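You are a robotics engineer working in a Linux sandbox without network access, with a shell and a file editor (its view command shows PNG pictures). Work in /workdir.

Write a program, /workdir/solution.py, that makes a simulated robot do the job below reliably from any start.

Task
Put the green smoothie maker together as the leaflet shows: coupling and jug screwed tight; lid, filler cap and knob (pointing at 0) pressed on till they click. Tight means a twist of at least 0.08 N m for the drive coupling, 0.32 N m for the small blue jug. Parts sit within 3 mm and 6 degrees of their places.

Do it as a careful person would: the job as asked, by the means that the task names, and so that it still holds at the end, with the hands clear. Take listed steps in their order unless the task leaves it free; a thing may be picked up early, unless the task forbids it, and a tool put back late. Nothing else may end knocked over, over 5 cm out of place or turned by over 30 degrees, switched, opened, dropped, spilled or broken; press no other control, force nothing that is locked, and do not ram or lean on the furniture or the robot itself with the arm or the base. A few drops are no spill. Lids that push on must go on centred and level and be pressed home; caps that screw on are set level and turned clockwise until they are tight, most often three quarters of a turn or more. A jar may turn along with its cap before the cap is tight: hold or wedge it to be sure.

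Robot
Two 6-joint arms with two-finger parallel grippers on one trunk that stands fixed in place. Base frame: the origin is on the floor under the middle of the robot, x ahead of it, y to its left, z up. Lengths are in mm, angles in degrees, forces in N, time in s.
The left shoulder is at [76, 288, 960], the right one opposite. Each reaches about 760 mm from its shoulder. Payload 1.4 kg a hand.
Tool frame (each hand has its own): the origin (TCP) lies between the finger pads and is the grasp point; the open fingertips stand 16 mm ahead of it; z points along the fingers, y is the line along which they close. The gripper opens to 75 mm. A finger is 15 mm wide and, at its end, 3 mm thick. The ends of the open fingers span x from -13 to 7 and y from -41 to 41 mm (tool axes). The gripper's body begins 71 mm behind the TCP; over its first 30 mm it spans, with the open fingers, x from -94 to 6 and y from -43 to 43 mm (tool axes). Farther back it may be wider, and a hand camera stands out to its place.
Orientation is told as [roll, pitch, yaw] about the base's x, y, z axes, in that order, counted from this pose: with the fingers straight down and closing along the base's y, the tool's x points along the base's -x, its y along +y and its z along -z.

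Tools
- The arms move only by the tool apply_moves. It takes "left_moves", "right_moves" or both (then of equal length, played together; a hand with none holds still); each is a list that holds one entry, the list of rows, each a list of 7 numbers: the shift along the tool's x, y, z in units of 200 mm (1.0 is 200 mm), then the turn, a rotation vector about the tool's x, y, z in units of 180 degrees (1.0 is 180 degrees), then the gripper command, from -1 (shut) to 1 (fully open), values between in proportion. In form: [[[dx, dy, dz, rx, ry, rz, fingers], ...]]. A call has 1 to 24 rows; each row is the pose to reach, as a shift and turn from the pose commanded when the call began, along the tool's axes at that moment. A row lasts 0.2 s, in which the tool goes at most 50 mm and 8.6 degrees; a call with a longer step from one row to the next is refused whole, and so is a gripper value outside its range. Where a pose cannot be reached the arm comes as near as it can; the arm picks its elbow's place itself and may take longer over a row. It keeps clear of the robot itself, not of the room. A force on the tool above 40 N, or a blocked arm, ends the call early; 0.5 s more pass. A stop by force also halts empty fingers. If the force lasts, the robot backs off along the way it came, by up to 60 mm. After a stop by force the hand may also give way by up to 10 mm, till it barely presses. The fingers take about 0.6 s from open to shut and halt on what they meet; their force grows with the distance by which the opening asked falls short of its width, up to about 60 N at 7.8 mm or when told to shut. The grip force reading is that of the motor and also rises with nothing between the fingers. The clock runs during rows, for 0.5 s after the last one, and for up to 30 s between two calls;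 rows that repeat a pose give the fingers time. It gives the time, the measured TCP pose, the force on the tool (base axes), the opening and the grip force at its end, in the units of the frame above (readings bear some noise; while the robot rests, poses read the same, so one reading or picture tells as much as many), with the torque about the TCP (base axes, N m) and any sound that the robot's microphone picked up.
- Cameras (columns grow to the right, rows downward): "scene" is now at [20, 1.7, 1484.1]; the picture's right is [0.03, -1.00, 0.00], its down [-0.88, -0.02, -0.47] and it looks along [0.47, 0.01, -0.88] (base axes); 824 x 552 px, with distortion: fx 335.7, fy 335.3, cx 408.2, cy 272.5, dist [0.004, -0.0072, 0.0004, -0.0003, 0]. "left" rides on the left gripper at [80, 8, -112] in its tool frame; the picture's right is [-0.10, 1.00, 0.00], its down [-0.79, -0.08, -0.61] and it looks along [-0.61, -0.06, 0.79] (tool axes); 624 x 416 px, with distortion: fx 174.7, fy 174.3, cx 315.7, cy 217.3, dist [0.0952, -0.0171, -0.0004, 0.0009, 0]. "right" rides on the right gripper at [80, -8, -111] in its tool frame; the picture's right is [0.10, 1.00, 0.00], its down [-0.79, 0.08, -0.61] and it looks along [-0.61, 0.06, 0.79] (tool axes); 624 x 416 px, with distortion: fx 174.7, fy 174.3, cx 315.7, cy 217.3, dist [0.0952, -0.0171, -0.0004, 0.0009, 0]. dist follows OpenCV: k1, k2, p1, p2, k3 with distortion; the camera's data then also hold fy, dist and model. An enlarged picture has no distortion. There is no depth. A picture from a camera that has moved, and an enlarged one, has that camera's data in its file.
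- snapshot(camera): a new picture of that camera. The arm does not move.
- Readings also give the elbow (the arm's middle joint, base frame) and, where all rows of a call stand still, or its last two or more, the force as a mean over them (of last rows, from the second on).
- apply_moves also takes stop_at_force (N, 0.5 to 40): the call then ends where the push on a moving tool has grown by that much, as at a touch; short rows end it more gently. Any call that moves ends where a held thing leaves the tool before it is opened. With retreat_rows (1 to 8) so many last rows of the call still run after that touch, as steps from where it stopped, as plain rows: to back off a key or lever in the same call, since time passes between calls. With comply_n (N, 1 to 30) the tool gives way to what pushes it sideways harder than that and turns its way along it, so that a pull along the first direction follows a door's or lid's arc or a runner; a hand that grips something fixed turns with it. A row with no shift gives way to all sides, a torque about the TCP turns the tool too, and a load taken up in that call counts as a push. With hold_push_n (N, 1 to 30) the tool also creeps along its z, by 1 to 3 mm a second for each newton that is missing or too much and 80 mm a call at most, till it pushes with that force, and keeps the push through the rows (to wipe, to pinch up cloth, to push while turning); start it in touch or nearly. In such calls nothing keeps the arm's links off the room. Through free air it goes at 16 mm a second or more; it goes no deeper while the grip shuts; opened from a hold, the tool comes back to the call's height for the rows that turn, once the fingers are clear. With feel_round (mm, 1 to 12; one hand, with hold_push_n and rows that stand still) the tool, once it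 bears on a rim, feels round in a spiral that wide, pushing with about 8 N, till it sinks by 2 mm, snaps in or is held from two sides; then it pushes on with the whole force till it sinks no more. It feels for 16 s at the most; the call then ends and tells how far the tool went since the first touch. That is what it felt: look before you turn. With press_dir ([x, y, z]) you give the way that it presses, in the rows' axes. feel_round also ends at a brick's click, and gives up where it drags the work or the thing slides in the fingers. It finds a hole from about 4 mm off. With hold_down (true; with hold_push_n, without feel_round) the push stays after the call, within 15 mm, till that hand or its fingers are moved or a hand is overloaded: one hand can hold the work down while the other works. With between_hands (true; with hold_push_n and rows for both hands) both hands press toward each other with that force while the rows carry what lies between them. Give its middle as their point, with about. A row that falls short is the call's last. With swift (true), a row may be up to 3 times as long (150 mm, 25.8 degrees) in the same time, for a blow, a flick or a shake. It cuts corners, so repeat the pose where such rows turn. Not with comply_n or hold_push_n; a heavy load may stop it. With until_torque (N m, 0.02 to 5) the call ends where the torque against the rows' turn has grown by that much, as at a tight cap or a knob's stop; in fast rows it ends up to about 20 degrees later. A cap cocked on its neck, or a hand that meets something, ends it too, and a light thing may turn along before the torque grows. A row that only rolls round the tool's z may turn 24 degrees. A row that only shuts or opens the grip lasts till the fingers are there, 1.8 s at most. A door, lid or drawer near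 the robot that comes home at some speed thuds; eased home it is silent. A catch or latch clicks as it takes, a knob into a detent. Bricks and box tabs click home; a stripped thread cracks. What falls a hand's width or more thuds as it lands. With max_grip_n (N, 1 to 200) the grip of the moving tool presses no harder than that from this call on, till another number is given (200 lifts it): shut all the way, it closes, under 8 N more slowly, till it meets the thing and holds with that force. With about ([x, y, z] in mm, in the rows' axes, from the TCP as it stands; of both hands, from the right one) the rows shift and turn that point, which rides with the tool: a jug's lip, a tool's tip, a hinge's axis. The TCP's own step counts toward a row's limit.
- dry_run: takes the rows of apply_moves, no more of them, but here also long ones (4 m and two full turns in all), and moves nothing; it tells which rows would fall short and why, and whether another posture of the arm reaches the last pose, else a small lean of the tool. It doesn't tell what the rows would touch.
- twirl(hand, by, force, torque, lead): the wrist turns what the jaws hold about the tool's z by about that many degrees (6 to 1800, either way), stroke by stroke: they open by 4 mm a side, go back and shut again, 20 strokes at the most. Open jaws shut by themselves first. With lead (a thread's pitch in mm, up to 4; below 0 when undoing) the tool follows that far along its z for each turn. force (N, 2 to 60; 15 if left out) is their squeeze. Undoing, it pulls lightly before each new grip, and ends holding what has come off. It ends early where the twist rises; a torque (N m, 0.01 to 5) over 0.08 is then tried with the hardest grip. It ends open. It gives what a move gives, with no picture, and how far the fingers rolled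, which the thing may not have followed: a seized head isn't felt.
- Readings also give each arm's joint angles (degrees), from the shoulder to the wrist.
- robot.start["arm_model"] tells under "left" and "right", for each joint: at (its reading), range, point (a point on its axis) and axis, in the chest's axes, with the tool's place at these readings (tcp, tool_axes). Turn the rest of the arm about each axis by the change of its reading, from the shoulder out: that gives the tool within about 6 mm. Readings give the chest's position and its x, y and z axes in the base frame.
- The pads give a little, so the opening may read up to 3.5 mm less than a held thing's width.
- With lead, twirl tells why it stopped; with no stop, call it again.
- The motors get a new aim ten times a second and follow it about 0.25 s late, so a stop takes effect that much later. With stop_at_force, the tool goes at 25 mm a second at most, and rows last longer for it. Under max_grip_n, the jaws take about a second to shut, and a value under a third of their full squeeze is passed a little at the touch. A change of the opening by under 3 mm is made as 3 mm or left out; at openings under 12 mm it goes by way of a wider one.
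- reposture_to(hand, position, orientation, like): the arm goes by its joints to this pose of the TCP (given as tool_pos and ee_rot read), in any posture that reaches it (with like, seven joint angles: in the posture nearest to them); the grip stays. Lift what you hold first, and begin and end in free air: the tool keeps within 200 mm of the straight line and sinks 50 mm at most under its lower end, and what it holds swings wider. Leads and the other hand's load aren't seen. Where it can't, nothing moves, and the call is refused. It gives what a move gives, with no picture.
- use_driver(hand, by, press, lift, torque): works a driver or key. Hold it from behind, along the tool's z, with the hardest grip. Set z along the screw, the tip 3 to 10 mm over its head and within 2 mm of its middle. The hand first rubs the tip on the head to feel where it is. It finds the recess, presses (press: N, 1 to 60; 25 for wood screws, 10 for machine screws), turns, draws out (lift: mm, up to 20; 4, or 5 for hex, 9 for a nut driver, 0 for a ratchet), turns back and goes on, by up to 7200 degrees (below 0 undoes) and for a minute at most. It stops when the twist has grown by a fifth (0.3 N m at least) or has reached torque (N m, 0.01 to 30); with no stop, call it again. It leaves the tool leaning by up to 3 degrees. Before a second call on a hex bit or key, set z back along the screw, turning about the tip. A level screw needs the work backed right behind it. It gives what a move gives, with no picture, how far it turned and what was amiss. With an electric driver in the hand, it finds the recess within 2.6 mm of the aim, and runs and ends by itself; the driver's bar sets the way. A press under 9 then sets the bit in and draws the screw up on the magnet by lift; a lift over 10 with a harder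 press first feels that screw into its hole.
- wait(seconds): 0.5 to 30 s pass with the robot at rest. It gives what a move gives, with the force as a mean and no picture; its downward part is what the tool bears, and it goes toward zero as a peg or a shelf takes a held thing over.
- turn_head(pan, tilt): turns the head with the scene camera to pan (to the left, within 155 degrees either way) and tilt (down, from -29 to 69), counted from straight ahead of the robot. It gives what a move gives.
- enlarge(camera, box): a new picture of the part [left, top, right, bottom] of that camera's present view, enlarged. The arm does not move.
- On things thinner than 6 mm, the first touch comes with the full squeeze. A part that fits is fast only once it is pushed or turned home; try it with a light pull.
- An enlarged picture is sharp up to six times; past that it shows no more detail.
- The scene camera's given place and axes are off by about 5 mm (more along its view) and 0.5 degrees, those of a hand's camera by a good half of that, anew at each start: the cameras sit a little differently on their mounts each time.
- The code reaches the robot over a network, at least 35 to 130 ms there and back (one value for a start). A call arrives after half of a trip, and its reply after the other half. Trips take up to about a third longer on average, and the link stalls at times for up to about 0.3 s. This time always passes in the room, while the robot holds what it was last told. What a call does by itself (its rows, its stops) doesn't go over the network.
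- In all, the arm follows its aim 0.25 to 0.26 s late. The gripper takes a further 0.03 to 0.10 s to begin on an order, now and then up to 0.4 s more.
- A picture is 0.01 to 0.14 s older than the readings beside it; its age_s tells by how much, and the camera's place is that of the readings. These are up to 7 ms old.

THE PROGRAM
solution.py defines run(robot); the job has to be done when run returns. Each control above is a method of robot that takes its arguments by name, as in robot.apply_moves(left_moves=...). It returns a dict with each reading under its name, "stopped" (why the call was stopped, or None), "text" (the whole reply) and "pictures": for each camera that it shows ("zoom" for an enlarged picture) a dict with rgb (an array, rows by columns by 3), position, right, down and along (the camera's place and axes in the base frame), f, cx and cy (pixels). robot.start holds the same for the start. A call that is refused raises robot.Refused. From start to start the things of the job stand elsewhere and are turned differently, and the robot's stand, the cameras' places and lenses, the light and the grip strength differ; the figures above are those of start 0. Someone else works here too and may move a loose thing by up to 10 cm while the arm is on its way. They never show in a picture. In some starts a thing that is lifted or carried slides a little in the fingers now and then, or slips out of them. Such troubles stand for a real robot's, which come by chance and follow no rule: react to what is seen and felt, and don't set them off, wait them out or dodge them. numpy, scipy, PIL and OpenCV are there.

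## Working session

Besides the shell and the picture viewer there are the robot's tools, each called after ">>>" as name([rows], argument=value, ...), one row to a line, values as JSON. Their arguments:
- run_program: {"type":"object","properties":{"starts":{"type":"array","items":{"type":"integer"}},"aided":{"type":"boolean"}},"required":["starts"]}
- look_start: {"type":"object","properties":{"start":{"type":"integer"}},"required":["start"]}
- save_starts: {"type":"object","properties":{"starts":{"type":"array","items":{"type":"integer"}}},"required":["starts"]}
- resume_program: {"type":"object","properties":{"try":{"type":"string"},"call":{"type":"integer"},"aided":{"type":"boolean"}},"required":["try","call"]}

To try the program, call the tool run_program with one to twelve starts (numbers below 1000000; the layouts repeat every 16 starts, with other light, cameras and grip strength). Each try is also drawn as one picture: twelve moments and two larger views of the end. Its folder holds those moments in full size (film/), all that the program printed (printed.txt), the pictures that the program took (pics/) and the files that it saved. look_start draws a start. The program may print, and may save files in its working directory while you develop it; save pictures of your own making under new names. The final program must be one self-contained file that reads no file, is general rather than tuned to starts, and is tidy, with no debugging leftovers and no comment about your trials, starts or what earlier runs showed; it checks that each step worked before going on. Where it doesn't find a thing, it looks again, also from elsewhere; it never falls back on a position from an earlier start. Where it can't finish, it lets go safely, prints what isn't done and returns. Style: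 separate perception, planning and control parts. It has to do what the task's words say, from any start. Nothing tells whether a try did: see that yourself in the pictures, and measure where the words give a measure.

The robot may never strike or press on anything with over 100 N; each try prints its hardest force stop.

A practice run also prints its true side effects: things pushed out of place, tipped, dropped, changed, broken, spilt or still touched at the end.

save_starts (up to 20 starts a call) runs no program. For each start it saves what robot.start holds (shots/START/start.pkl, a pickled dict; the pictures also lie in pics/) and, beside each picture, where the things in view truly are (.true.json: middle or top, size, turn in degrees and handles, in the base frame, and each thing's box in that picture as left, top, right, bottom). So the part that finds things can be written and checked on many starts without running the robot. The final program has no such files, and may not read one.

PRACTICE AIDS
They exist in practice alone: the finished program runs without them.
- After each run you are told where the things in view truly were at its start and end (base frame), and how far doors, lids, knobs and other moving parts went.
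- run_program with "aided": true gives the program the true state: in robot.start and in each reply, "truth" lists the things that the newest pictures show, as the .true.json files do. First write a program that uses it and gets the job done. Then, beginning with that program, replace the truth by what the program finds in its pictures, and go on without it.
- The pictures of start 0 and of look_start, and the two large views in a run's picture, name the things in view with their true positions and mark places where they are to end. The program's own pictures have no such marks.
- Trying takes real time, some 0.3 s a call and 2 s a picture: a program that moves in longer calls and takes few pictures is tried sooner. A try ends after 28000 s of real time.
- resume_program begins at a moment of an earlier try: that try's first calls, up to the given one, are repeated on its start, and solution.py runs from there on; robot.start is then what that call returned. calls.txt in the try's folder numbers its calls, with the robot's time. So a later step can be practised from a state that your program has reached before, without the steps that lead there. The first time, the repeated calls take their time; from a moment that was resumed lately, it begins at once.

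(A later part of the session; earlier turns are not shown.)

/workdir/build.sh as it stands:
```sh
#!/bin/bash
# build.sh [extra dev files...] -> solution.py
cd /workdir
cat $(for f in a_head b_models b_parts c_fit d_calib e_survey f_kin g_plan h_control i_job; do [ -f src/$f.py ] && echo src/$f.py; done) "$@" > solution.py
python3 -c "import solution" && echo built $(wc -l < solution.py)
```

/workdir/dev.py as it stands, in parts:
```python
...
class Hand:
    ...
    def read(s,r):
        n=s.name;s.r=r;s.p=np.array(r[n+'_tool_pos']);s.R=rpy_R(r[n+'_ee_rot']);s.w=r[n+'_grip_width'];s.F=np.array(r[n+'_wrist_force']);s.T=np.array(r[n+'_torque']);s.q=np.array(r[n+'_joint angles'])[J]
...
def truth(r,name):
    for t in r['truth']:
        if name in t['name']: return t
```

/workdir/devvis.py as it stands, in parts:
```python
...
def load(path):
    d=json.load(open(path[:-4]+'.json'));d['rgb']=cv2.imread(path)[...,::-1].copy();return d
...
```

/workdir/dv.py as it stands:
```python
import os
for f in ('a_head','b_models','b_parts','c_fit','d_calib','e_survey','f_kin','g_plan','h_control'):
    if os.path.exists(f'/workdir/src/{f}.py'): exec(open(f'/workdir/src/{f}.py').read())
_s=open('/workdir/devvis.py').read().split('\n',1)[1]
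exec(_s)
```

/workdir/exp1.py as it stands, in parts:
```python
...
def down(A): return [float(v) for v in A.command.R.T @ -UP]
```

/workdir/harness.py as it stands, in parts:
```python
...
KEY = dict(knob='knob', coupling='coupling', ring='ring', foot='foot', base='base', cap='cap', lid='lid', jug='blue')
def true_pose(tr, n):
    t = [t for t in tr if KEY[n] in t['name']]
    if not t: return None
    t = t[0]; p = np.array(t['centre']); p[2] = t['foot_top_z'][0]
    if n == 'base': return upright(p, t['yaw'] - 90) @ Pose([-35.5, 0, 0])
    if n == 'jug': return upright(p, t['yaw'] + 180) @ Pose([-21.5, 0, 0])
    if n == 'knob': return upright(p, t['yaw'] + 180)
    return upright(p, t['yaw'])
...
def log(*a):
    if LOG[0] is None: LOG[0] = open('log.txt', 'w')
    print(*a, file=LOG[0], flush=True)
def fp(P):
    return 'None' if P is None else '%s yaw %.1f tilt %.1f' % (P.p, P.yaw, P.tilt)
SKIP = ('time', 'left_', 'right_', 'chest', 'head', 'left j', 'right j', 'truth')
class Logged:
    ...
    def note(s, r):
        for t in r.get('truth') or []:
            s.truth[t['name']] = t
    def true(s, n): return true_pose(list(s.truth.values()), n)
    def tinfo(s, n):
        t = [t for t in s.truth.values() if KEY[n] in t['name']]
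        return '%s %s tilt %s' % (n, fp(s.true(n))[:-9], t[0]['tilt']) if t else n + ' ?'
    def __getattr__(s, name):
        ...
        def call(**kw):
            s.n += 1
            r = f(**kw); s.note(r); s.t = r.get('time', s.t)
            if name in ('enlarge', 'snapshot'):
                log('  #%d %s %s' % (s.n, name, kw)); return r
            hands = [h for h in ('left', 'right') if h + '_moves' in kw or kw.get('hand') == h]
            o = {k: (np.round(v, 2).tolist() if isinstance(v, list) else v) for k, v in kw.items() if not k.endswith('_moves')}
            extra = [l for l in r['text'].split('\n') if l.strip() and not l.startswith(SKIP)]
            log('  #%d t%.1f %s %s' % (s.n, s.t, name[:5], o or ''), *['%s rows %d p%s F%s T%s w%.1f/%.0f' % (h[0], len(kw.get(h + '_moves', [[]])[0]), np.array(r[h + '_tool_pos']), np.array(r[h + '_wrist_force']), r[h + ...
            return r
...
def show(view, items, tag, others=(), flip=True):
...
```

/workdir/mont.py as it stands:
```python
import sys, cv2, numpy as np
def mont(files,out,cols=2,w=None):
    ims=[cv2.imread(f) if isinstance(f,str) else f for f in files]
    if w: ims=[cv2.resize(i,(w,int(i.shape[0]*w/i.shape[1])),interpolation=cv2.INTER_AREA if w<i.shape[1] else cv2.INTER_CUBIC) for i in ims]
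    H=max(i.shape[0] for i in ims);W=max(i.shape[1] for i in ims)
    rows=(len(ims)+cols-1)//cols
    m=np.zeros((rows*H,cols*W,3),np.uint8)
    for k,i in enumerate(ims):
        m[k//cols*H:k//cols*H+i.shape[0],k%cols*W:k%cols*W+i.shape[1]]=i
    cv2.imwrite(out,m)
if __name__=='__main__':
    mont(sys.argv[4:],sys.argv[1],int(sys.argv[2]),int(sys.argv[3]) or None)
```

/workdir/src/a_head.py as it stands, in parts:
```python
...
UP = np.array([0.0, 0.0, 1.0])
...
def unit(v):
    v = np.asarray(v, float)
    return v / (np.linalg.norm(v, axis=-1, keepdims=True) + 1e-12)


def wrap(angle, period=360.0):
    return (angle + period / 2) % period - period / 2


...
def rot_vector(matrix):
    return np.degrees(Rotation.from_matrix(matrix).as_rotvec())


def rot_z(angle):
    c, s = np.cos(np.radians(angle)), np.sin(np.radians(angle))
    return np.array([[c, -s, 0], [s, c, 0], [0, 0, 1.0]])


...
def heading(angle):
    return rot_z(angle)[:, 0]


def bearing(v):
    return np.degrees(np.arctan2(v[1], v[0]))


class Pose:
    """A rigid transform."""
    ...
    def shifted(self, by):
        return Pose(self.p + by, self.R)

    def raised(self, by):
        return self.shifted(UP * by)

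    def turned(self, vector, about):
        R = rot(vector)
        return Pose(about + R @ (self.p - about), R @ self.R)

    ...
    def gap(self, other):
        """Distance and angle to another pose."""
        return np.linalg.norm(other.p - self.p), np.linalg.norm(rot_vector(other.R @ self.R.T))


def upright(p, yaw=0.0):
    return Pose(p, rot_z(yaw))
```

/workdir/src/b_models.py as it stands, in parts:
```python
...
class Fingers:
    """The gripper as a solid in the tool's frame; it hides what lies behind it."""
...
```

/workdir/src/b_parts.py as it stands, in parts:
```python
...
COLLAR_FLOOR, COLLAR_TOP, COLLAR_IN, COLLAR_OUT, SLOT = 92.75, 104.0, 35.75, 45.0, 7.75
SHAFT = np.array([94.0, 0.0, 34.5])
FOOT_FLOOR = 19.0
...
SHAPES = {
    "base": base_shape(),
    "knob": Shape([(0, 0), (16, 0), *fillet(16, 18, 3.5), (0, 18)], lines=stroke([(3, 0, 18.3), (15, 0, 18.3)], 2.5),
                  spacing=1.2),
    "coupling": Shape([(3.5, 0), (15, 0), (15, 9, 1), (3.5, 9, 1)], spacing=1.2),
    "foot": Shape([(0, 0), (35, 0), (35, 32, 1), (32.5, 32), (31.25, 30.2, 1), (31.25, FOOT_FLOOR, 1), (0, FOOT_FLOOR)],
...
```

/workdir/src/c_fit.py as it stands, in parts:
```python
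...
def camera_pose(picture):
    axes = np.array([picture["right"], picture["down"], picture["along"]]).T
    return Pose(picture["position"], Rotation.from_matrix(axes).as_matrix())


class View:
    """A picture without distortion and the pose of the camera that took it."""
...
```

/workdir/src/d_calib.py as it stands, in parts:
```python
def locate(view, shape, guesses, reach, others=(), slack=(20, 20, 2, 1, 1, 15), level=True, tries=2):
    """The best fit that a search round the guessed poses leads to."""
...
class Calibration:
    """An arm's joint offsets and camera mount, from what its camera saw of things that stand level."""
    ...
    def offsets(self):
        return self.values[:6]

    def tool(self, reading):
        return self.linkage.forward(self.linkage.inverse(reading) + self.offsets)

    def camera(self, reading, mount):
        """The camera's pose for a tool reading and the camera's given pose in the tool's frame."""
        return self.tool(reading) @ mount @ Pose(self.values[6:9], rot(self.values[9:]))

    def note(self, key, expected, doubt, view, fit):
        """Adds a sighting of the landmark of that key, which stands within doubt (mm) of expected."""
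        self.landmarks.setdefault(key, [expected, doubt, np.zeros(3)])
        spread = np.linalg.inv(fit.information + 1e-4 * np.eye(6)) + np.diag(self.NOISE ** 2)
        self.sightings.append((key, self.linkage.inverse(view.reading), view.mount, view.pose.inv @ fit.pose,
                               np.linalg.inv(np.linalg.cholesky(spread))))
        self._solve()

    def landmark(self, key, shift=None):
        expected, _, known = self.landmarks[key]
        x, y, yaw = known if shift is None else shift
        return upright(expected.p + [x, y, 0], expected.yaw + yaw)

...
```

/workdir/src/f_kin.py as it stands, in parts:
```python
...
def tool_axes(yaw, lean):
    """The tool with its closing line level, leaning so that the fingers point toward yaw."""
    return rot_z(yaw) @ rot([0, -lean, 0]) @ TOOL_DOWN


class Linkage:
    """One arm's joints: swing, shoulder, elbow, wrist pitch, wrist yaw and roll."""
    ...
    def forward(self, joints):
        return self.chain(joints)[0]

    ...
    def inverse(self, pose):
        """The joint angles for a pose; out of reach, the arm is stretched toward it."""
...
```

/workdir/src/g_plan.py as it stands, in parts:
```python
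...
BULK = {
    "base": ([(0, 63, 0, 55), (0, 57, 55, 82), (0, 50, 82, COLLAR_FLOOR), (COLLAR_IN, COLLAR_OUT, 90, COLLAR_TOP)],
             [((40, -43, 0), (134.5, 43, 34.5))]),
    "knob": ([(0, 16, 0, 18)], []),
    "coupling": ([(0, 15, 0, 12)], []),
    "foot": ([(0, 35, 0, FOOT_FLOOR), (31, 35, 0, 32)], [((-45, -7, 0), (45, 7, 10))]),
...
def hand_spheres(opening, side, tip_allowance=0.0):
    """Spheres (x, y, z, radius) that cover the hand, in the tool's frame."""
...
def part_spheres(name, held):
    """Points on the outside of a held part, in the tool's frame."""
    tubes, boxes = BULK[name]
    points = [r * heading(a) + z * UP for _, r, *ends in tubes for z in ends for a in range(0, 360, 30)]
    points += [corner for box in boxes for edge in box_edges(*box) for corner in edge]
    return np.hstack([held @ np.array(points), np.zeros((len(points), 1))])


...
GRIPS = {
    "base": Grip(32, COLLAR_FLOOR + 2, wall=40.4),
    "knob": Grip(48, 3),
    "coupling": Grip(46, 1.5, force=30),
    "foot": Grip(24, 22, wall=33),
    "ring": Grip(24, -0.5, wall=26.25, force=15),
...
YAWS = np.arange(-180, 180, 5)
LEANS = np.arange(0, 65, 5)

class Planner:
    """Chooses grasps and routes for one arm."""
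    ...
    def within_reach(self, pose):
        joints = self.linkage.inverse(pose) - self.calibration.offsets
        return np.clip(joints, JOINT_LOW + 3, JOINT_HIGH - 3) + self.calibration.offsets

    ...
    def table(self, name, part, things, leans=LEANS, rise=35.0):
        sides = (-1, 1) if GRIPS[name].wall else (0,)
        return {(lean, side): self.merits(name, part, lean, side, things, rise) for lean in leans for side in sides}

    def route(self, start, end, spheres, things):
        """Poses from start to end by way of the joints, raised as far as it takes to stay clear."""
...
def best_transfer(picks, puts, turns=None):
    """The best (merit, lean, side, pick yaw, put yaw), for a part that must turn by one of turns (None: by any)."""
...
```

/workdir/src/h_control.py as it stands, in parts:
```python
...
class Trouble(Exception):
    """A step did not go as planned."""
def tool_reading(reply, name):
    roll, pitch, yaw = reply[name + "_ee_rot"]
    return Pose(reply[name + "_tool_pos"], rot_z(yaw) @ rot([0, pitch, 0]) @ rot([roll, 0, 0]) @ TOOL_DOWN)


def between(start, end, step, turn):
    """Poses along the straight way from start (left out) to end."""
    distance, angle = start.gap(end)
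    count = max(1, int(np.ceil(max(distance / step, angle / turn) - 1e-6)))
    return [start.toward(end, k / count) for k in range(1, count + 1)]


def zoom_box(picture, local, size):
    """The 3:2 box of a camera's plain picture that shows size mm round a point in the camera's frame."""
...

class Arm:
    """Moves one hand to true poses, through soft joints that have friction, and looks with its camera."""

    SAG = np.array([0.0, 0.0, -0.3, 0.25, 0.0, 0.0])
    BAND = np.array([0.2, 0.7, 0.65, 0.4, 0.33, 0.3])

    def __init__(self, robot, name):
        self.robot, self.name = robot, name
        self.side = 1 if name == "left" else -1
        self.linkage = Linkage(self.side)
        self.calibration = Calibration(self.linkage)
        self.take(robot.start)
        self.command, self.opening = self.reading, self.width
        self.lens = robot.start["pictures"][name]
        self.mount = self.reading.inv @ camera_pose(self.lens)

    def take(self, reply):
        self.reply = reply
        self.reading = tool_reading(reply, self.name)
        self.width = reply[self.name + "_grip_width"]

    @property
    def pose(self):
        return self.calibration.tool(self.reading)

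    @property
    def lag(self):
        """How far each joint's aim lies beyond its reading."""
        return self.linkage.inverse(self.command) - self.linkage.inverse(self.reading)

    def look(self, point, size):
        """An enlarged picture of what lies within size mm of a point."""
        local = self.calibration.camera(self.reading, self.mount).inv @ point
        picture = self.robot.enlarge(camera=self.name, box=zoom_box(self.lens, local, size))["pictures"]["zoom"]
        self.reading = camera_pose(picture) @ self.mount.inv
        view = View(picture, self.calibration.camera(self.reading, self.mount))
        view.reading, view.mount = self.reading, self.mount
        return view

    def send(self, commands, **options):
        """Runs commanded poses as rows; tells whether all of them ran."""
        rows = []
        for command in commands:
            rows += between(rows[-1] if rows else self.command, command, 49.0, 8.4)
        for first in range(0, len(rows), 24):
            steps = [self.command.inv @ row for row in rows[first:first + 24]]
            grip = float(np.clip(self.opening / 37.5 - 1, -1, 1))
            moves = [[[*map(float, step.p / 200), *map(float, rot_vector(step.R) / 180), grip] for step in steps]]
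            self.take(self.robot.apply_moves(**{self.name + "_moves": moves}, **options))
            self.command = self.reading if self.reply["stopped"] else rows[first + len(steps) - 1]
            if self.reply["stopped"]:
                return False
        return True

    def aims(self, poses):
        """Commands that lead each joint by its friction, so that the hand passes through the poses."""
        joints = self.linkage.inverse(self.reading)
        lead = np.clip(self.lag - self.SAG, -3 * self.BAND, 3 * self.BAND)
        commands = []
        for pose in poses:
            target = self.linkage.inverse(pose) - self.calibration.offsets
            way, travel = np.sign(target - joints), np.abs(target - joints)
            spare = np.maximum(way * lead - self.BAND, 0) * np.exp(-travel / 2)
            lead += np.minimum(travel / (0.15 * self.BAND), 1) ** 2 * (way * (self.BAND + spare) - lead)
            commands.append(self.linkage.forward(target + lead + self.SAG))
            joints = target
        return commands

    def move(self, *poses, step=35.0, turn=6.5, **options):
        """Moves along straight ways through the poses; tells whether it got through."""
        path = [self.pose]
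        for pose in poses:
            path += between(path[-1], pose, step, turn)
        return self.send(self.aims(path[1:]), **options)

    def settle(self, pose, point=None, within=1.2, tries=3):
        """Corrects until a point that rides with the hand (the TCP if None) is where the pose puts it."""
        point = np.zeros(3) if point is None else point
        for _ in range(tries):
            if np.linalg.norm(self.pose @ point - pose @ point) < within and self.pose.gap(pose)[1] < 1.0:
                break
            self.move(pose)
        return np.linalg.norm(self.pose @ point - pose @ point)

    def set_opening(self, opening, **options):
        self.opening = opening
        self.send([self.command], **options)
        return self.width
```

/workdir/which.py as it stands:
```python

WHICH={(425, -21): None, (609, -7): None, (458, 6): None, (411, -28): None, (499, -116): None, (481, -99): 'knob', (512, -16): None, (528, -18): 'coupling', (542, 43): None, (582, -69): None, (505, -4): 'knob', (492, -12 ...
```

```bash
cd /workdir && cat > t11.py <<'EOF'
exec(open('dv.py').read())
def ranges(m):
    ok=YAWS[m>0]
    if not len(ok): return '-'
    sp=np.split(ok,np.flatnonzero(np.diff(ok)>5)+1);return ','.join('%d..%d'%(a[0],a[-1]) for a in sp)+'(%.1f)'%m.max()
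for s in (0,2,3,9,15):
    T=json.load(open(glob.glob(f'shots/{s}/pics/*scene*.true.json')[0]))['things']
    th={n:true_pose(T,n) for n in KEY};th={k:v for k,v in th.items() if v}
    th['table']=Pose();th['mounting plate']=Pose();b=th['base']
    if s==9: b=th['base']=upright([440,0,740],b.yaw)
    seat=b@upright(SHAFT,-90)
    for sd in (1,-1):
        k=Linkage(sd);P=Planner(k,Calibration(k),sd)
        print(s,sd,'pick',[(int(l),ranges(m)) for (l,_),m in P.table('knob',th['knob'],th,range(-30,60,10)).items() if m.max()>0])
        print(s,sd,'put ',[(int(l),ranges(m)) for (l,_),m in P.table('knob',seat,{**th,'knob':seat},range(-30,60,10),25).items() if m.max()>0],wrap(seat.yaw-th['knob'].yaw))
EOF
python3 t11.py; python3 mont.py pics/m.png 3 620 runs/006_start{16,18,3}/pics/004_scene.png runs/006_start{25,31,45}/pics/004_scene.png
```

```text
0 1 pick [(-30, '-80..-50(1.1)'), (-20, '-80..-80(0.7)')]
0 1 put  [(-30, '-170..-130(1.1)'), (-20, '-170..-125(1.2)'), (-10, '-165..-110(1.2)'), (0, '-165..-90(1.3)'), (10, '-160..-105,30..35(1.3)'), (20, '-155..-115,5..60(1.3)'), (30, '-10..55(1.3)'), (40, '-20..50(1.3)'), (50, '-40..40(1.2)')] 59.00000000000003
0 -1 pick [(40, '170..170(0.3)'), (50, '140..165(0.8)')]
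0 -1 put  [(-30, '-85..-70,140..165(0.9)'), (-20, '-85..-75,145..160(0.8)'), (-10, '150..160(0.5)'), (10, '30..35(1.0)'), (20, '5..60(1.3)'), (30, '-10..75(1.3)'), (40, '-20..90(1.3)'), (50, '-40..105(1.3)')] 59.00000000000003
2 1 pick [(-30, '-95..85(1.2)'), (-20, '-95..-35,60..80(1.3)'), (-10, '-100..-60,75..75(1.3)'), (0, '-105..-70(1.3)'), (10, '-90..-70(1.3)'), (20, '-85..-70(1.2)'), (30, '-85..-65(0.7)'), (40, '-140..-135(0.6)'), (50, '-95..-95(0.4)')]
2 1 put  [(-30, '65..90(1.1)'), (-20, '60..90(1.1)'), (-10, '55..90(1.2)'), (0, '40..85(1.2)'), (10, '-135..-130,5..80(1.3)'), (20, '-135..-105,20..80(1.2)'), (30, '-125..-90(1.3)'), (40, '-120..-75(1.2)'), (50, '-115..-60(1.2)')] -97.0
2 -1 pick [(-30, '-55..0(1.1)'), (-10, '90..100(0.5)'), (0, '70..105(1.3)'), (10, '70..90(1.3)'), (20, '70..85(1.2)'), (30, '65..85,160..170(0.8)'), (40, '105..165(1.2)'), (50, '95..160(0.8)')]
2 -1 put  [(20, '20..65(0.8)')] -97.0
3 1 pick [(-30, '-100..90(1.2)'), (-20, '-100..85(1.3)'), (-10, '-105..-50,65..80(1.3)'), (0, '-115..-60,70..75(1.3)'), (10, '-100..-65(1.3)'), (20, '-100..-65(1.3)'), (30, '-145..-45,45..50(1.2)'), (40, '-135..-120,-90..-75(1.1)'), (50, '-85..-85(0.2)')]
3 1 put  [(-30, '50..85(1.1)'), (-20, '45..85(1.1)'), (-10, '35..80(1.2)'), (0, '10..80(1.3)'), (10, '-140..-135,0..75(1.3)'), (20, '-145..-110,10..70(1.2)'), (30, '-140..-95(1.2)'), (40, '-130..-80(1.2)'), (50, '-125..-65(1.2)')] -135.0
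3 -1 pick [(-30, '-55..-5(1.1)'), (-20, '-50..5(0.8)'), (0, '60..115(1.3)'), (10, '65..100(1.3)'), (20, '65..100(1.3)'), (30, '45..170(1.3)'), (40, '75..165(1.3)'), (50, '80..160(0.8)')]
3 -1 put  [(10, '0..85(1.3)'), (20, '10..70(1.3)')] -135.0
9 1 pick [(-30, '-120..-50,55..130(1.1)'), (-20, '-120..-20,25..125(1.2)'), (-10, '-115..125(1.3)'), (0, '-115..120(1.3)'), (10, '-110..115(1.3)'), (20, '-105..110(1.3)'), (30, '-100..105(1.3)'), (40, '-90..100(1.3)'), (50, '-85..90(0.8)')]
9 1 put  [(-30, '80..80(0.4)'), (20, '-25..0(1.0)')] -140.0
9 -1 pick []
9 -1 put  [] -140.0
15 1 pick [(-30, '-105..100(1.2)'), (-20, '-105..100(1.3)'), (-10, '-115..-35,50..95(1.3)'), (0, '-135..-55,65..85(1.3)'), (10, '-115..-60,70..75(1.3)'), (20, '-140..-55,55..70(1.3)'), (30, '-130..-20,20..60(1.3)'), (40, '-115..-110,-90..-75(1.0)'), (50, '-85..-80(0.5)')]
15 1 put  [(-30, '-170..-130(1.1)'), (-20, '-170..-125(1.2)'), (-10, '-170..-110(1.2)'), (0, '-165..-95(1.3)'), (10, '-160..-105,30..35(1.3)'), (20, '-155..-120,5..60(1.3)'), (30, '-10..55(1.3)'), (40, '-25..45(1.3)'), (50, '-40..40(1.2)')] 37.0
15 -1 pick [(-30, '-50..-25(1.1)'), (-20, '-50..-20(1.1)'), (-10, '-50..-50(0.2)'), (0, '135..135(0.3)'), (10, '60..115(1.3)'), (20, '-180..-180,55..175(1.3)'), (30, '-25..-20,20..165(1.3)'), (40, '65..160(1.3)'), (50, '75..155(0.8)')]
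15 -1 put  [(-30, '-90..-75,135..165(0.9)'), (-20, '-85..-80,140..160(0.8)'), (-10, '-85..-85,150..160(0.6)'), (0, '155..155(0.3)'), (10, '30..35(1.0)'), (20, '5..60(1.3)'), (30, '-10..75(1.3)'), (40, '-25..85(1.3)'), (50, '-40..105(1.3)')] 37.0[ WARN:0@0.061] global loadsave.cpp:275 findDecoder imread_('runs/006_start31/pics/004_scene.png'): can't open/read file: check file path/integrity
Traceback (most recent call last):
  File "/workdir/mont.py", line 12, in <module>
    mont(sys.argv[4:],sys.argv[1],int(sys.argv[2]),int(sys.argv[3]) or None)
    ~~~~^^^^^^^^^^^^^^^^^^^^^^^^^^^^^^^^^^^^^^^^^^^^^^^^^^^^^^^^^^^^^^^^^^^^
  File "/workdir/mont.py", line 4, in mont
    if w: ims=[cv2.resize(i,(w,int(i.shape[0]*w/i.shape[1])),interpolation=cv2.INTER_AREA if w<i.shape[1] else cv2.INTER_CUBIC) for i in ims]
                                   ^^^^^^^
AttributeError: 'NoneType' object has no attribute 'shape'
```

View /workdir/pics/m.png

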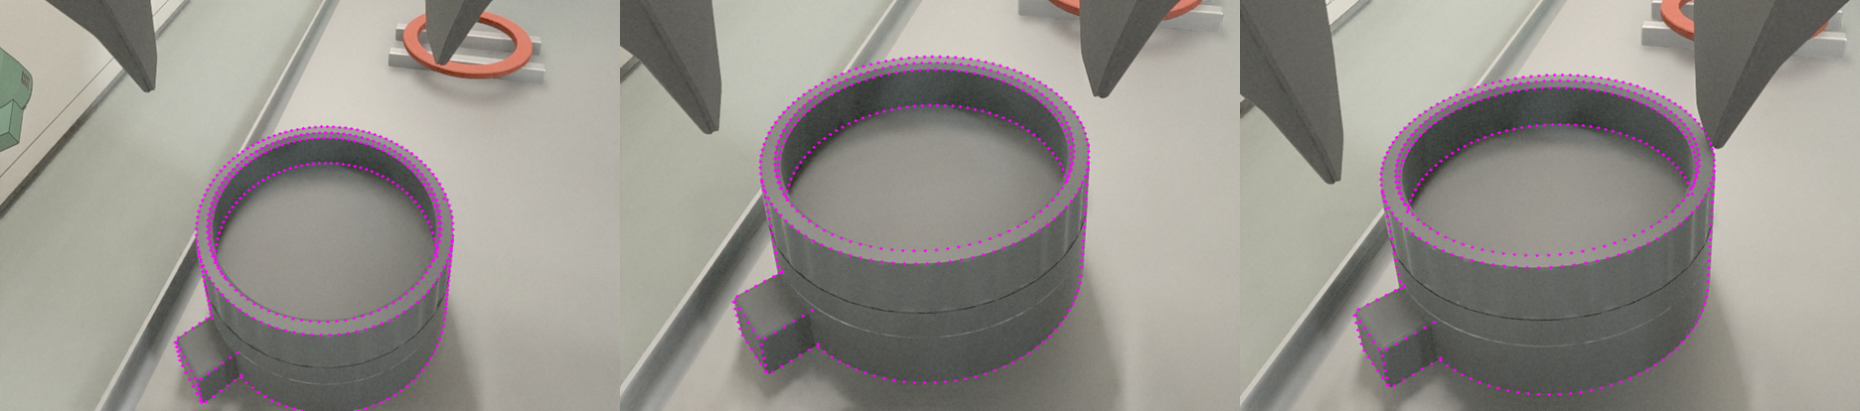

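```bash
cd /workdir && python3 - <<'EOF'
s=open('src/h_control.py').read()
i=s.index('class Arm:')
s=s[:i]+'''class Arm:
    """Moves one hand to true poses, through soft joints that have friction, and looks with its camera."""

    STIFFNESS = np.array([80.0, 80.0, 80.0, 10.0, 10.0, 10.0])
    SAG = np.array([0.0, 0.0, -0.25, 0.2, 0.0, 0.0])
    FRICTION = np.array([0.22, 0.72, 0.55, 0.3, 0.3, 0.3])
    PLAY = np.array([0.16, 0.0, 0.0, 0.0, 0.0, 0.0])

    def __init__(self, robot, name):
        self.robot, self.name = robot, name
        self.side = 1 if name == "left" else -1
        self.linkage = Linkage(self.side)
        self.calibration = Calibration(self.linkage)
        self.planner = Planner(self.linkage, self.calibration, self.side)
        self.clicks = 0
        self.take(robot.start)
        self.command, self.opening, self.load = self.reading, self.width, np.zeros(6)
        self.lens = robot.start["pictures"][name]
        self.mount = self.reading.inv @ camera_pose(self.lens)

    def take(self, reply):
        self.reply = reply
        self.reading = tool_reading(reply, self.name)
        self.width = reply[self.name + "_grip_width"]
        self.clicks += "click" in reply["text"].lower()

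    @property
    def lag(self):
        """How far each joint's aim lies beyond its reading."""
        return self.linkage.inverse(self.command) - self.linkage.inverse(self.reading)

    @property
    def joints(self):
        """The joint readings, less the play that the motors have taken up."""
        return self.linkage.inverse(self.reading) - self.PLAY * np.clip(self.lag / 0.2, -1, 1)

    @property
    def pose(self):
        return self.calibration.tool(self.joints)

    def look(self, point, size):
        """An enlarged picture of what lies within size mm of a point, taken at rest."""
        for _ in range(3):
            local = self.calibration.camera(self.joints, self.mount).inv @ point
            picture = self.robot.enlarge(camera=self.name, box=zoom_box(self.lens, local, size))["pictures"]["zoom"]
            before, self.reading = self.reading, camera_pose(picture) @ self.mount.inv
            if before.gap(self.reading)[0] < 1.2:
                break
            self.send([self.command])
        view = View(picture, self.calibration.camera(self.joints, self.mount))
        view.joints, view.mount = self.joints, self.mount
        return view

    def send(self, commands, **options):
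        """Runs commanded poses as rows; tells whether all of them ran."""
        rows = []
        for command in commands:
            rows += between(rows[-1] if rows else self.command, command, 49.0, 8.4)
        for first in range(0, len(rows), 24):
            steps = [self.command.inv @ row for row in rows[first:first + 24]]
            grip = float(np.clip(self.opening / 37.5 - 1, -1, 1))
            moves = [[[*map(float, step.p / 200), *map(float, rot_vector(step.R) / 180), grip] for step in steps]]
            self.take(self.robot.apply_moves(**{self.name + "_moves": moves}, **options))
            if self.reply["stopped"]:
                self.command, self.load = self.reading, np.zeros(6)
                return False
            self.command = rows[first + len(steps) - 1]
        return True

    def strain(self, joints, load):
        """How far the joints' aims must lead for the hand to exert a force (N) and a torque about the TCP (N m)."""
        jacobian = self.linkage.jacobian(joints, self.linkage.forward(joints).p)
        return np.degrees(jacobian.T @ (load * [1e-3, 1e-3, 1e-3, 1, 1, 1]) / self.STIFFNESS)

    def aims(self, poses, load, insist):
        """Commands that lead each joint by its friction and its share of the load, to pass through the poses."""
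        joints = self.joints
        band = self.FRICTION + self.PLAY
        lead = self.linkage.inverse(self.command) - joints - self.SAG - self.strain(joints, self.load)
        lead = np.clip(lead, *np.outer([-1, 1], band * (3 if insist else 1)))
        commands = []
        for count, pose in enumerate(poses, 1):
            target = self.linkage.inverse(pose) - self.calibration.offsets
            way, travel = np.sign(target - joints), np.abs(target - joints)
            lead += np.minimum(travel / (0.2 * band), 1) ** 2 * way * np.maximum(band - way * lead, 0)
            share = self.load + (load - self.load) * min(1, count / min(len(poses), 6))
            commands.append(self.linkage.forward(target + lead + self.SAG + self.strain(target, share)))
            joints = target
        return commands

    def move(self, *poses, step=35.0, turn=6.5, load=None, insist=False, **options):
        """Moves along straight ways through the poses, exerting a load; tells whether it got through."""
        load = np.zeros(6) if load is None else np.array(load, float)
        path = [self.pose]
        for pose in poses:
            path += between(path[-1], pose, step, turn)
        path += path[-1:] * (int(np.linalg.norm(load - self.load) / 4) + 2 - len(path))
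        commands = self.aims(path[1:], load, insist)
        self.load = load
        return self.send(commands, **options)

    def settle(self, pose, point=(0, 0, 0), within=1.2, tries=3):
        """Corrects until a point that rides with the hand is where the pose puts it; gives what is left."""
        for attempt in range(tries + 1):
            miss = np.linalg.norm((self.pose @ point - pose @ point) * [1, 1, 0.7])
            if attempt == tries or (miss < within and self.pose.gap(pose)[1] < 1.2):
                return miss
            self.move(pose, load=self.load, insist=True)

    def set_opening(self, opening, **options):
        self.opening = opening
        self.send([self.command], **options)
        return self.width
'''
open('src/h_control.py','w').write(s)
s=open('src/d_calib.py').read()
s=s.replace('''    def tool(self, reading):
        return self.linkage.forward(self.linkage.inverse(reading) + self.offsets)

    def camera(self, reading, mount):
        """The camera's pose for a tool reading and the camera's given pose in the tool's frame."""
        return self.tool(reading) @''','''    def tool(self, joints):
        return self.linkage.forward(joints + self.offsets)

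    def camera(self, joints, mount):
        """The camera's pose for these joint readings and the camera's given pose in the tool's frame."""
        return self.tool(joints) @''').replace("self.linkage.inverse(view.reading), view.mount, view.pose.inv @ fit.pose,\n                               np","view.joints, view.mount, view.pose.inv @ fit.pose,\n                               np")
open('src/d_calib.py','w').write(s)
s=open('src/g_plan.py').read()
s=s.replace("LEANS = np.arange(0, 65, 5)","LEANS = np.arange(-30, 65, 5)")
open('src/g_plan.py','w').write(s)
s=open('harness.py').read()
s=s.replace("if name in ('enlarge', 'snapshot'):\n                log('  #%d %s %s' % (s.n, name, kw)); return r","if name in ('enlarge', 'snapshot', 'dry_run'): return r")
s=s.replace("('STOP ' + str(r['stopped'])) if r['stopped'] else '', ","").replace("SKIP = ('time', 'left_', 'right_', 'chest', 'head', 'left j', 'right j', 'truth')","SKIP = ('time', 'left_', 'right_', 'chest', 'head', 'left j', 'right j', 'truth', 'stops so far')")
s=s.replace("[:400]","[:260]")
open('harness.py','w').write(s)
EOF
cat > src/i_job.py <<'EOF'


# =============================================================================
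# The job
# =============================================================================

# Where a part sits on the thing that takes it, and how far above that it first meets it.
SEATS = {
    "knob": ("base", upright(SHAFT, -90), 11.0),
    "coupling": ("base", upright((COLLAR_FLOOR + 0.5) * UP), 10.0),
    "foot": ("base", upright(COLLAR_FLOOR * UP, 90), 11.5),
    "ring": ("foot", upright(FOOT_FLOOR * UP), 13.0),
    "jug": ("foot", upright((FOOT_FLOOR + 4) * UP), 9.0),
    "lid": ("jug", upright(139.5 * UP), 10.5),
    "cap": ("lid", upright(22.5 * UP), 7.5),
}


def pushing(pose, point, force, twist=0.0):
    """The load about the TCP that pushes down through a point and twists clockwise."""
    return np.concatenate([-force * UP, np.cross(point - pose.p, -force * UP) / 1000 - twist * UP])


class Job:
    def __init__(self, robot):
        self.robot = robot
        self.left, self.right = Arm(robot, "left"), Arm(robot, "right")
        self.things = {"table": Pose(), "mounting plate": Pose()}
        self.held = {}

    # ---- moving about ----

    def around(self, *leaving_out):
        return {name: pose for name, pose in self.things.items() if name not in leaving_out and name not in self.held}

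    def travel(self, arm, pose, carrying=None):
        spheres = hand_spheres(max(arm.opening, arm.width), arm.side)
        if carrying:
            spheres = np.vstack([spheres, part_spheres(carrying, self.held[carrying])])
        path = arm.planner.route(arm.pose, pose, spheres, self.around())
        if not arm.move(*path, pose):
            raise Trouble(f"the {arm.name} arm was stopped on its way")

    def park(self, arm):
        self.travel(arm, Pose([230, 430 * arm.side, 1000], tool_axes(0, 0)))

    # ---- looking ----

    def screens(self, arm, *leaving_out):
        """What may hide things from a hand's camera."""
        near = [(SHAPES[name], pose) for name, pose in self.around(*leaving_out).items()
                if name in SHAPES and name != "jug" and np.linalg.norm((pose.p - arm.pose.p)[:2]) < 170]
        held = [(SHAPES[name], arm.pose @ pose) for name, pose in self.held.items() if name not in leaving_out]
        return [(Fingers(arm.width + 2 * (arm.opening == 0)), arm.pose), *near, *held]

    def inspect(self, arm, name, reach=8.0, tilt=1.5):
        """Fits a standing thing in the hand's picture, near where it is thought to be."""
        shape, guess = SHAPES[name], self.things[name]
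        middle, size = ([30, 0, 70], 85) if name == "base" else (shape.height / 2 * UP, max(shape.radius, shape.height / 2))
        view = arm.look(guess @ middle, 1.15 * size + reach)
        ahead = unit(guess @ middle - view.pose.p)
        guesses = [guess.shifted(ahead * d) for d in ((-12, 0, 12) if reach > 15 else (0,))]
        others = self.screens(arm, name)
        fit = locate(view, shape, guesses, reach, others, (15, 15, 3 + reach / 3, tilt, tilt, 8), level=False)
        fit.view = view
        show(view, [(shape, fit.pose)], '%s %.2f' % (name, fit.quality), others)  # dev
        log('look', name, fp(fit.pose), 'q %.2f' % fit.quality, fit.count, 'true', self.robot.tinfo(name))  # dev
        if fit.quality > 0.55:
            self.things[name] = fit.pose
        return fit

    def check_held(self, arm, name):
        shape, guess = SHAPES[name], arm.pose @ self.held[name]
        view = arm.look(guess @ (shape.height / 2 * UP), 1.15 * max(shape.radius, shape.height / 2) + 8)
        others = self.screens(arm, name)
        guess = arm.pose @ self.held[name]
        fit = locate(view, shape, [guess], 8, others, (3, 3, 3, 3, 3, 4), level=False)
        show(view, [(shape, fit.pose)], 'held-%s %.2f' % (name, fit.quality), others)  # dev
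        log('held', name, fp(fit.pose), 'q %.2f' % fit.quality, 'shift', fit.pose.p - guess.p, rot_vector(fit.pose.R @ guess.R.T), 'true', self.robot.tinfo(name))  # dev
        if fit.quality > 0.55:
            self.held[name] = arm.pose.inv @ fit.pose
        return fit

    def calibrate(self, arm):
        """Looks at the base from several sides to learn the arm's joint offsets."""
        key, seen = len(arm.calibration.landmarks), 0
        for swing, lean, back, up in ((0, 35, 70, 95), (0, 15, 120, 110), (40, 30, 40, 75), (-40, 30, 40, 75), (0, 55, 0, 80)):
            base = self.things["base"]
            yaw = bearing(base.p - arm.linkage.root) + swing
            pose = Pose(base @ [0, 0, COLLAR_TOP + up] - back * heading(yaw), tool_axes(yaw, lean))
            self.travel(arm, arm.linkage.forward(arm.planner.within_reach(pose)))
            fit = self.inspect(arm, "base", reach=40 if seen < 2 else 16, tilt=5)
            if fit.quality > 0.7:
                arm.calibration.note(key, base, 5.0, fit.view, fit)
                self.things["base"] = arm.calibration.landmark(key)
                seen += 1
            log('cal', arm.calibration.values, fp(self.things['base']))  # dev

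    # ---- taking and setting ----

    def reach_for(self, arm, name, yaw, lean, side):
        """Brings the open fingers round a thing."""
        grip = GRIPS[name]
        arm.opening = grip.opening
        self.travel(arm, grip.pose(self.things[name], yaw, lean, side).raised(35))
        self.inspect(arm, name, 25)
        arm.move(grip.pose(self.things[name], yaw, lean, side).raised(BULK_TOP[name] - grip.height + 6))
        self.inspect(arm, name)
        pose = grip.pose(self.things[name], yaw, lean, side)
        arm.move(pose, step=7)
        miss = arm.settle(pose, within=1.5)
        log('reach', name, arm.pose.p - pose.p)  # dev

    def take(self, arm, name, yaw, lean, side):
        self.reach_for(arm, name, yaw, lean, side)
        arm.set_opening(0, max_grip_n=GRIPS[name].force)
        self.inspect(arm, name)
        self.held[name] = arm.pose.inv @ self.things[name]
        arm.move(arm.pose.raised(20), step=10)
        self.check_held(arm, name)

    def seat(self, name, turn):
        host, local, _ = SEATS[name]
        return self.things[host] @ local @ upright((0, 0, 0), turn)

    def line_up(self, arm, name, turn):
        """Carries the held part to just above its seat."""
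        host, _, entry = SEATS[name]
        self.travel(arm, self.seat(name, turn).raised(entry + 22) @ self.held[name].inv, name)
        self.inspect(arm, host, 12)
        self.check_held(arm, name)
        arm.move(self.seat(name, turn).raised(entry + 7) @ self.held[name].inv, step=8)
        self.inspect(arm, host)
        pose = self.seat(name, turn).raised(entry + 3) @ self.held[name].inv
        arm.move(pose)
        arm.settle(pose, self.held[name].p, within=1.0)
        self.report(arm, name, turn, 'lined up')  # dev

    def report(self, arm, name, turn, tag):  # dev
        p = self.seat(name, turn).inv @ arm.pose @ self.held[name]  # dev
        host, local, _ = SEATS[name]  # dev
        t, h = self.robot.true(name), self.robot.true(host)  # dev
        log(tag, name, 'est', fp(p), '| true', None if t is None or h is None else (t.p - (h @ local).p, self.robot.tinfo(name)[-18:]), 'lag', arm.lag, 'clicks', arm.clicks)  # dev

    def height(self, arm, name):
        return (self.seat(name, 0).inv @ arm.pose @ self.held[name]).p[2]

    def bear(self, arm, name, turn, force, deeper=0.0, **options):
        """Holds the part square over its seat, a little below its present height, and pushes it down."""
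        seat = self.seat(name, turn)
        pose = seat.raised(self.height(arm, name) - deeper) @ self.held[name].inv
        return arm.move(pose, load=pushing(pose, pose.p if GRIPS[name].wall else seat.p, force), step=3, **options)

    def lower(self, arm, name, turn):
        """Lets the part down until it rests; gives its height over the seat."""
        for count in range(10):
            before = self.height(arm, name)
            self.bear(arm, name, turn, 0.0 if count == 0 else 1.5, deeper=3.5)
            self.report(arm, name, turn, 'lower')  # dev
            if count and before - self.height(arm, name) < 0.8:
                break
        return self.height(arm, name)

    def let_go(self, arm, name, opening=None):
        arm.move(arm.pose)
        self.things[name] = arm.pose @ self.held.pop(name)
        arm.set_opening(opening or GRIPS[name].opening)
        arm.move(arm.pose.raised(30), step=10)

    def plan(self, arm, name, turns=None):
        """The grasp that suits both the part's place and its seat, and how the part is then turned on its seat."""
        part, seat = self.things[name], self.seat(name, 0)
        picks = arm.planner.table(name, part, self.around())
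        puts = arm.planner.table(name, seat, {**self.around(), name: seat} if name != "jug" else self.around(name), rise=25)
        merit, lean, side, yaw, put_yaw = best_transfer(picks, puts, turns and [wrap(seat.yaw + t - part.yaw) for t in turns])
        log('plan', name, merit, lean, side, yaw, put_yaw)  # dev
        return merit, (yaw, lean, side), wrap(part.yaw + put_yaw - yaw - seat.yaw)

    def fetch_base(self, arm, target):
        base = self.things["base"]
        table = arm.planner.table("base", base, self.around())
        off_slot = np.abs(wrap(YAWS - base.yaw, 180)) > 27
        merit, lean, side, yaw = max((np.max(m * off_slot), *key, YAWS[np.argmax(m * off_slot)]) for key, m in table.items())
        self.reach_for(arm, "base", yaw, lean, side)
        arm.set_opening(0, max_grip_n=200)
        start, way = arm.pose, (target - self.things["base"].p) * [1, 1, 0]
        arm.move(start.shifted(way), load=[*6 * unit(way), 0, 0, 0], step=10)
        self.things["base"] = self.things["base"].shifted((arm.pose.p - start.p) * [1, 1, 0])
        arm.move(arm.pose)
        arm.set_opening(GRIPS["base"].opening)
        arm.move(arm.pose.raised(45), step=15)
        self.inspect(arm, "base", 16)


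BULK_TOP = {name: max(tube[3] for tube in tubes) for name, (tubes, _) in BULK.items() if tubes}
EOF
cat > exp2.py <<'EOF'

def begin(robot):
    J = Job(Logged(robot))
    J.right.move(Pose([230, -430, 1000], tool_axes(0, 0))); J.left.move(Pose([230, 430, 1000], tool_axes(0, 0)))
    J.robot.turn_head(pan=0, tilt=57); J.robot.snapshot(camera='scene')
    for n in KEY: J.things[n] = J.robot.true(n)
    return J

def press(J, A, name, turn, forces=(4, 8, 12, 16, 20, 25, 30)):
    c = A.clicks
    for f in forces:
        J.bear(A, name, turn, f, deeper=1); J.report(A, name, turn, 'press %d' % f)
        if A.clicks > c: break
    J.check_held(A, name); J.report(A, name, turn, 'pressed')

def strokes(J, A, name, lean, side, hi, lo, n, force, stop, piece=30):
    grip = GRIPS[name]
    for k in range(n):
        part = J.things[name] if k else A.pose @ J.held[name]
        seat = J.seat(name, 0); part = Pose(seat @ [0, 0, (seat.inv @ part).p[2]], seat.R @ rot_z(part.yaw - seat.yaw))
        if k:
            A.move(*[grip.pose(part, y, lean, side).raised(4) for y in np.linspace(lo, hi, 12)], turn=8)
            J.inspect(A, name, 5); part = J.things[name]
            pose = grip.pose(part, hi, lean, side); A.move(pose); A.settle(pose, within=1.5)
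            A.set_opening(0, max_grip_n=grip.force); J.held[name] = A.pose.inv @ part
        s = A.pose; axis = (s @ J.held[name]).p; y0 = bearing(-s.R[:, 0] + s.R[:, 2] * np.sign(lean)); a0 = 0
        for a in np.append(np.arange(piece, y0 - lo - 5, piece), y0 - lo):
            P = [s.turned(-UP * b, axis) for b in np.linspace(a0, a, 7)[1:]]; a0 = a
            ok = A.move(*P, load=pushing(s, s.p, force), until_torque=stop)
            log('turn', k, '%.0f' % a, rot_vector(A.pose.R @ s.R.T), (A.pose @ J.held[name]).p - axis, J.robot.tinfo(name), 'base', J.robot.tinfo('base')[-18:], 'lag', A.lag)
            if not ok: break
        J.check_held(A, name)
        A.move(A.pose); J.things[name] = A.pose @ J.held.pop(name); A.set_opening(grip.opening - 4)
        if not ok: break
    A.move(A.pose.raised(35))

def run(robot):
    J = begin(robot); L, R = J.left, J.right
    which = WHICH[tuple(int(v) for v in [t for t in J.robot.truth.values() if 'base' in t['name']][0]['centre'][:2])]
    J.calibrate(L)
    J.fetch_base(L, np.array([495, 0, 0]))
    if which == 'knob':
        m, g, turn = J.plan(L, 'knob', [0]); J.take(L, 'knob', *g); J.line_up(L, 'knob', 0); J.lower(L, 'knob', 0)
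        press(J, L, 'knob', 0); J.let_go(L, 'knob'); J.inspect(L, 'knob', tilt=5)
    if which == 'coupling':
        c = J.things['coupling']; y = bearing(c.p - L.linkage.root); az = bearing(J.things['base'].p - L.linkage.root)
        turn = c.yaw + az + 45 - y - J.things['base'].yaw
        J.take(L, 'coupling', y, 30, 0); J.line_up(L, 'coupling', turn); J.lower(L, 'coupling', turn)
        strokes(J, L, 'coupling', 30, 0, az + 45, az - 45, 10, 2, .2)
    if which == 'foot':
        m, g, turn = J.plan(L, 'foot', [0, 180]); turn = round(turn / 180) * 180
        J.take(L, 'foot', *g); J.line_up(L, 'foot', turn); J.lower(L, 'foot', turn); J.check_held(L, 'foot'); J.let_go(L, 'foot'); J.inspect(L, 'foot', tilt=5)
        m, g, turn = J.plan(L, 'ring'); J.take(L, 'ring', *g); J.line_up(L, 'ring', turn); J.let_go(L, 'ring', 14)
        J.things['ring'] = J.seat('ring', 0); J.inspect(L, 'ring', tilt=5)
EOF
./build.sh harness.py which.py exp2.py
```

```text
built 1226
```

>>> run_program(starts=[10,7,12], aided=true)

```text
start 10: the program ran to its end; ended at 80 s after 62 calls; force stops 0; side effects: none; picture: runs/012_start10/film.png
truly, at the start (base frame, mm): green motor base middle [505.0, -4.0, 792.0], turned -85.0 degrees; jug foot middle [559.0, 310.0, 760.0], turned -172.0 degrees; sealing ring middle [528.0, 180.0, 754.0], turned -90.0 degrees; speed knob middle [421.0, 314.0, 753.0], turned -131.0 degrees; drive coupling middle [433.0, 180.0, 750.0], turned -90.0 degrees; small blue jug middle [568.0, -336.0, 819.0], turned 93.0 degrees; small black lid middle [472.0, -205.0, 759.0], turned -87.0 degrees; yellow filler cap middle [454.0, -369.0, 758.0], turned -87.0 degrees; baking tray middle [488.0, 240.0, 746.0], turned -90.0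 degrees; baking tray middle [520.0, -281.0, 746.0], turned -87.0 degrees
truly, at the end (base frame, mm): green motor base middle [482.0, -6.0, 792.0], turned -87.0 degrees; jug foot middle [559.0, 310.0, 760.0], turned -172.0 degrees; sealing ring middle [528.0, 180.0, 754.0], turned -90.0 degrees; speed knob middle [416.0, -7.0, 789.0], turned -87.0 degrees; drive coupling middle [433.0, 180.0, 750.0], turned -90.0 degrees; small blue jug middle [568.0, -336.0, 819.0], turned 93.0 degrees; small black lid middle [472.0, -205.0, 759.0], turned -87.0 degrees; yellow filler cap middle [454.0, -369.0, 758.0], turned -87.0 degrees; baking tray middle [488.0, 240.0, 746.0], turned -90.0 degrees; baking tray middle [520.0, -281.0, 746.0], turned -87.0 degrees; leaflet middle [754.0, 261.0, 873.0], turned -83.0 degrees

start 7: the program ran to its end; ended at 240 s after 170 calls; force stops 0; side effects: none; picture: runs/012_start7/film.png
truly, at the start (base frame, mm): green motor base middle [528.0, -18.0, 792.0], turned -97.0 degrees; jug foot middle [542.0, 311.0, 760.0], turned 28.0 degrees; sealing ring middle [574.0, 174.0, 754.0], turned -88.0 degrees; speed knob middle [438.0, 225.0, 753.0], turned 137.0 degrees; drive coupling middle [479.0, 171.0, 750.0], turned -88.0 degrees; small blue jug middle [570.0, -326.0, 819.0], turned 91.0 degrees; small black lid middle [477.0, -194.0, 759.0], turned -89.0 degrees; yellow filler cap middle [455.0, -357.0, 758.0], turned -89.0 degrees; baking tray middle [533.0, 232.0, 746.0], turned -88.0 degrees; baking tray middle [524.0, -271.0, 746.0], turned -89.0 degrees
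truly, at the end (base frame, mm): green motor base middle [498.0, -44.0, 792.0], turned -19.0 degrees; jug foot middle [542.0, 311.0, 760.0], turned 28.0 degrees; sealing ring middle [574.0, 174.0, 754.0], turned -88.0 degrees; speed knob middle [438.0, 225.0, 753.0], turned 137.0 degrees; drive coupling middle [504.0, -29.0, 838.0], turned -153.0 degrees; small blue jug middle [585.0, -355.0, 819.0], turned 93.0 degrees; small black lid middle [487.0, -224.0, 759.0], turned -87.0 degrees; yellow filler cap middle [471.0, -388.0, 758.0], turned -87.0 degrees; baking tray middle [533.0, 232.0, 746.0], turned -88.0 degrees; baking tray middle [538.0, -302.0, 746.0], turned -86.0 degrees; leaflet middle [864.0, 118.0, 873.0], turned -100.0 degrees

start 12: the program ran to its end; ended at 93 s after 79 calls; force stops 0; side effects: none; picture: runs/012_start12/film.png
truly, at the start (base frame, mm): green motor base middle [524.0, 15.0, 792.0], turned -92.0 degrees; jug foot middle [542.0, 353.0, 760.0], turned -120.0 degrees; sealing ring middle [525.0, 216.0, 754.0], turned -83.0 degrees; speed knob middle [421.0, 276.0, 753.0], turned 172.0 degrees; drive coupling middle [431.0, 204.0, 750.0], turned -83.0 degrees; small blue jug middle [561.0, -284.0, 819.0], turned 98.0 degrees; small black lid middle [453.0, -163.0, 759.0], turned -82.0 degrees; yellow filler cap middle [451.0, -328.0, 758.0], turned -82.0 degrees; baking tray middle [509.0, -234.0, 746.0], turned -82.0 degrees; baking tray middle [478.0, 270.0, 746.0], turned -83.0 degrees
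truly, at the end (base frame, mm): green motor base middle [482.0, -1.0, 792.0], turned -91.0 degrees; jug foot middle [516.0, 0.0, 860.0], turned -84.0 degrees; sealing ring middle [518.0, -2.0, 872.0], turned -114.0 degrees; speed knob middle [421.0, 276.0, 753.0], turned 172.0 degrees; drive coupling middle [431.0, 204.0, 750.0], turned -83.0 degrees; small blue jug middle [561.0, -284.0, 819.0], turned 98.0 degrees; small black lid middle [453.0, -163.0, 759.0], turned -82.0 degrees; yellow filler cap middle [451.0, -328.0, 758.0], turned -82.0 degrees; baking tray middle [509.0, -234.0, 746.0], turned -82.0 degrees; baking tray middle [478.0, 270.0, 746.0], turned -83.0 degrees; leaflet middle [782.0, 263.0, 873.0], turned -79.0 degrees
```

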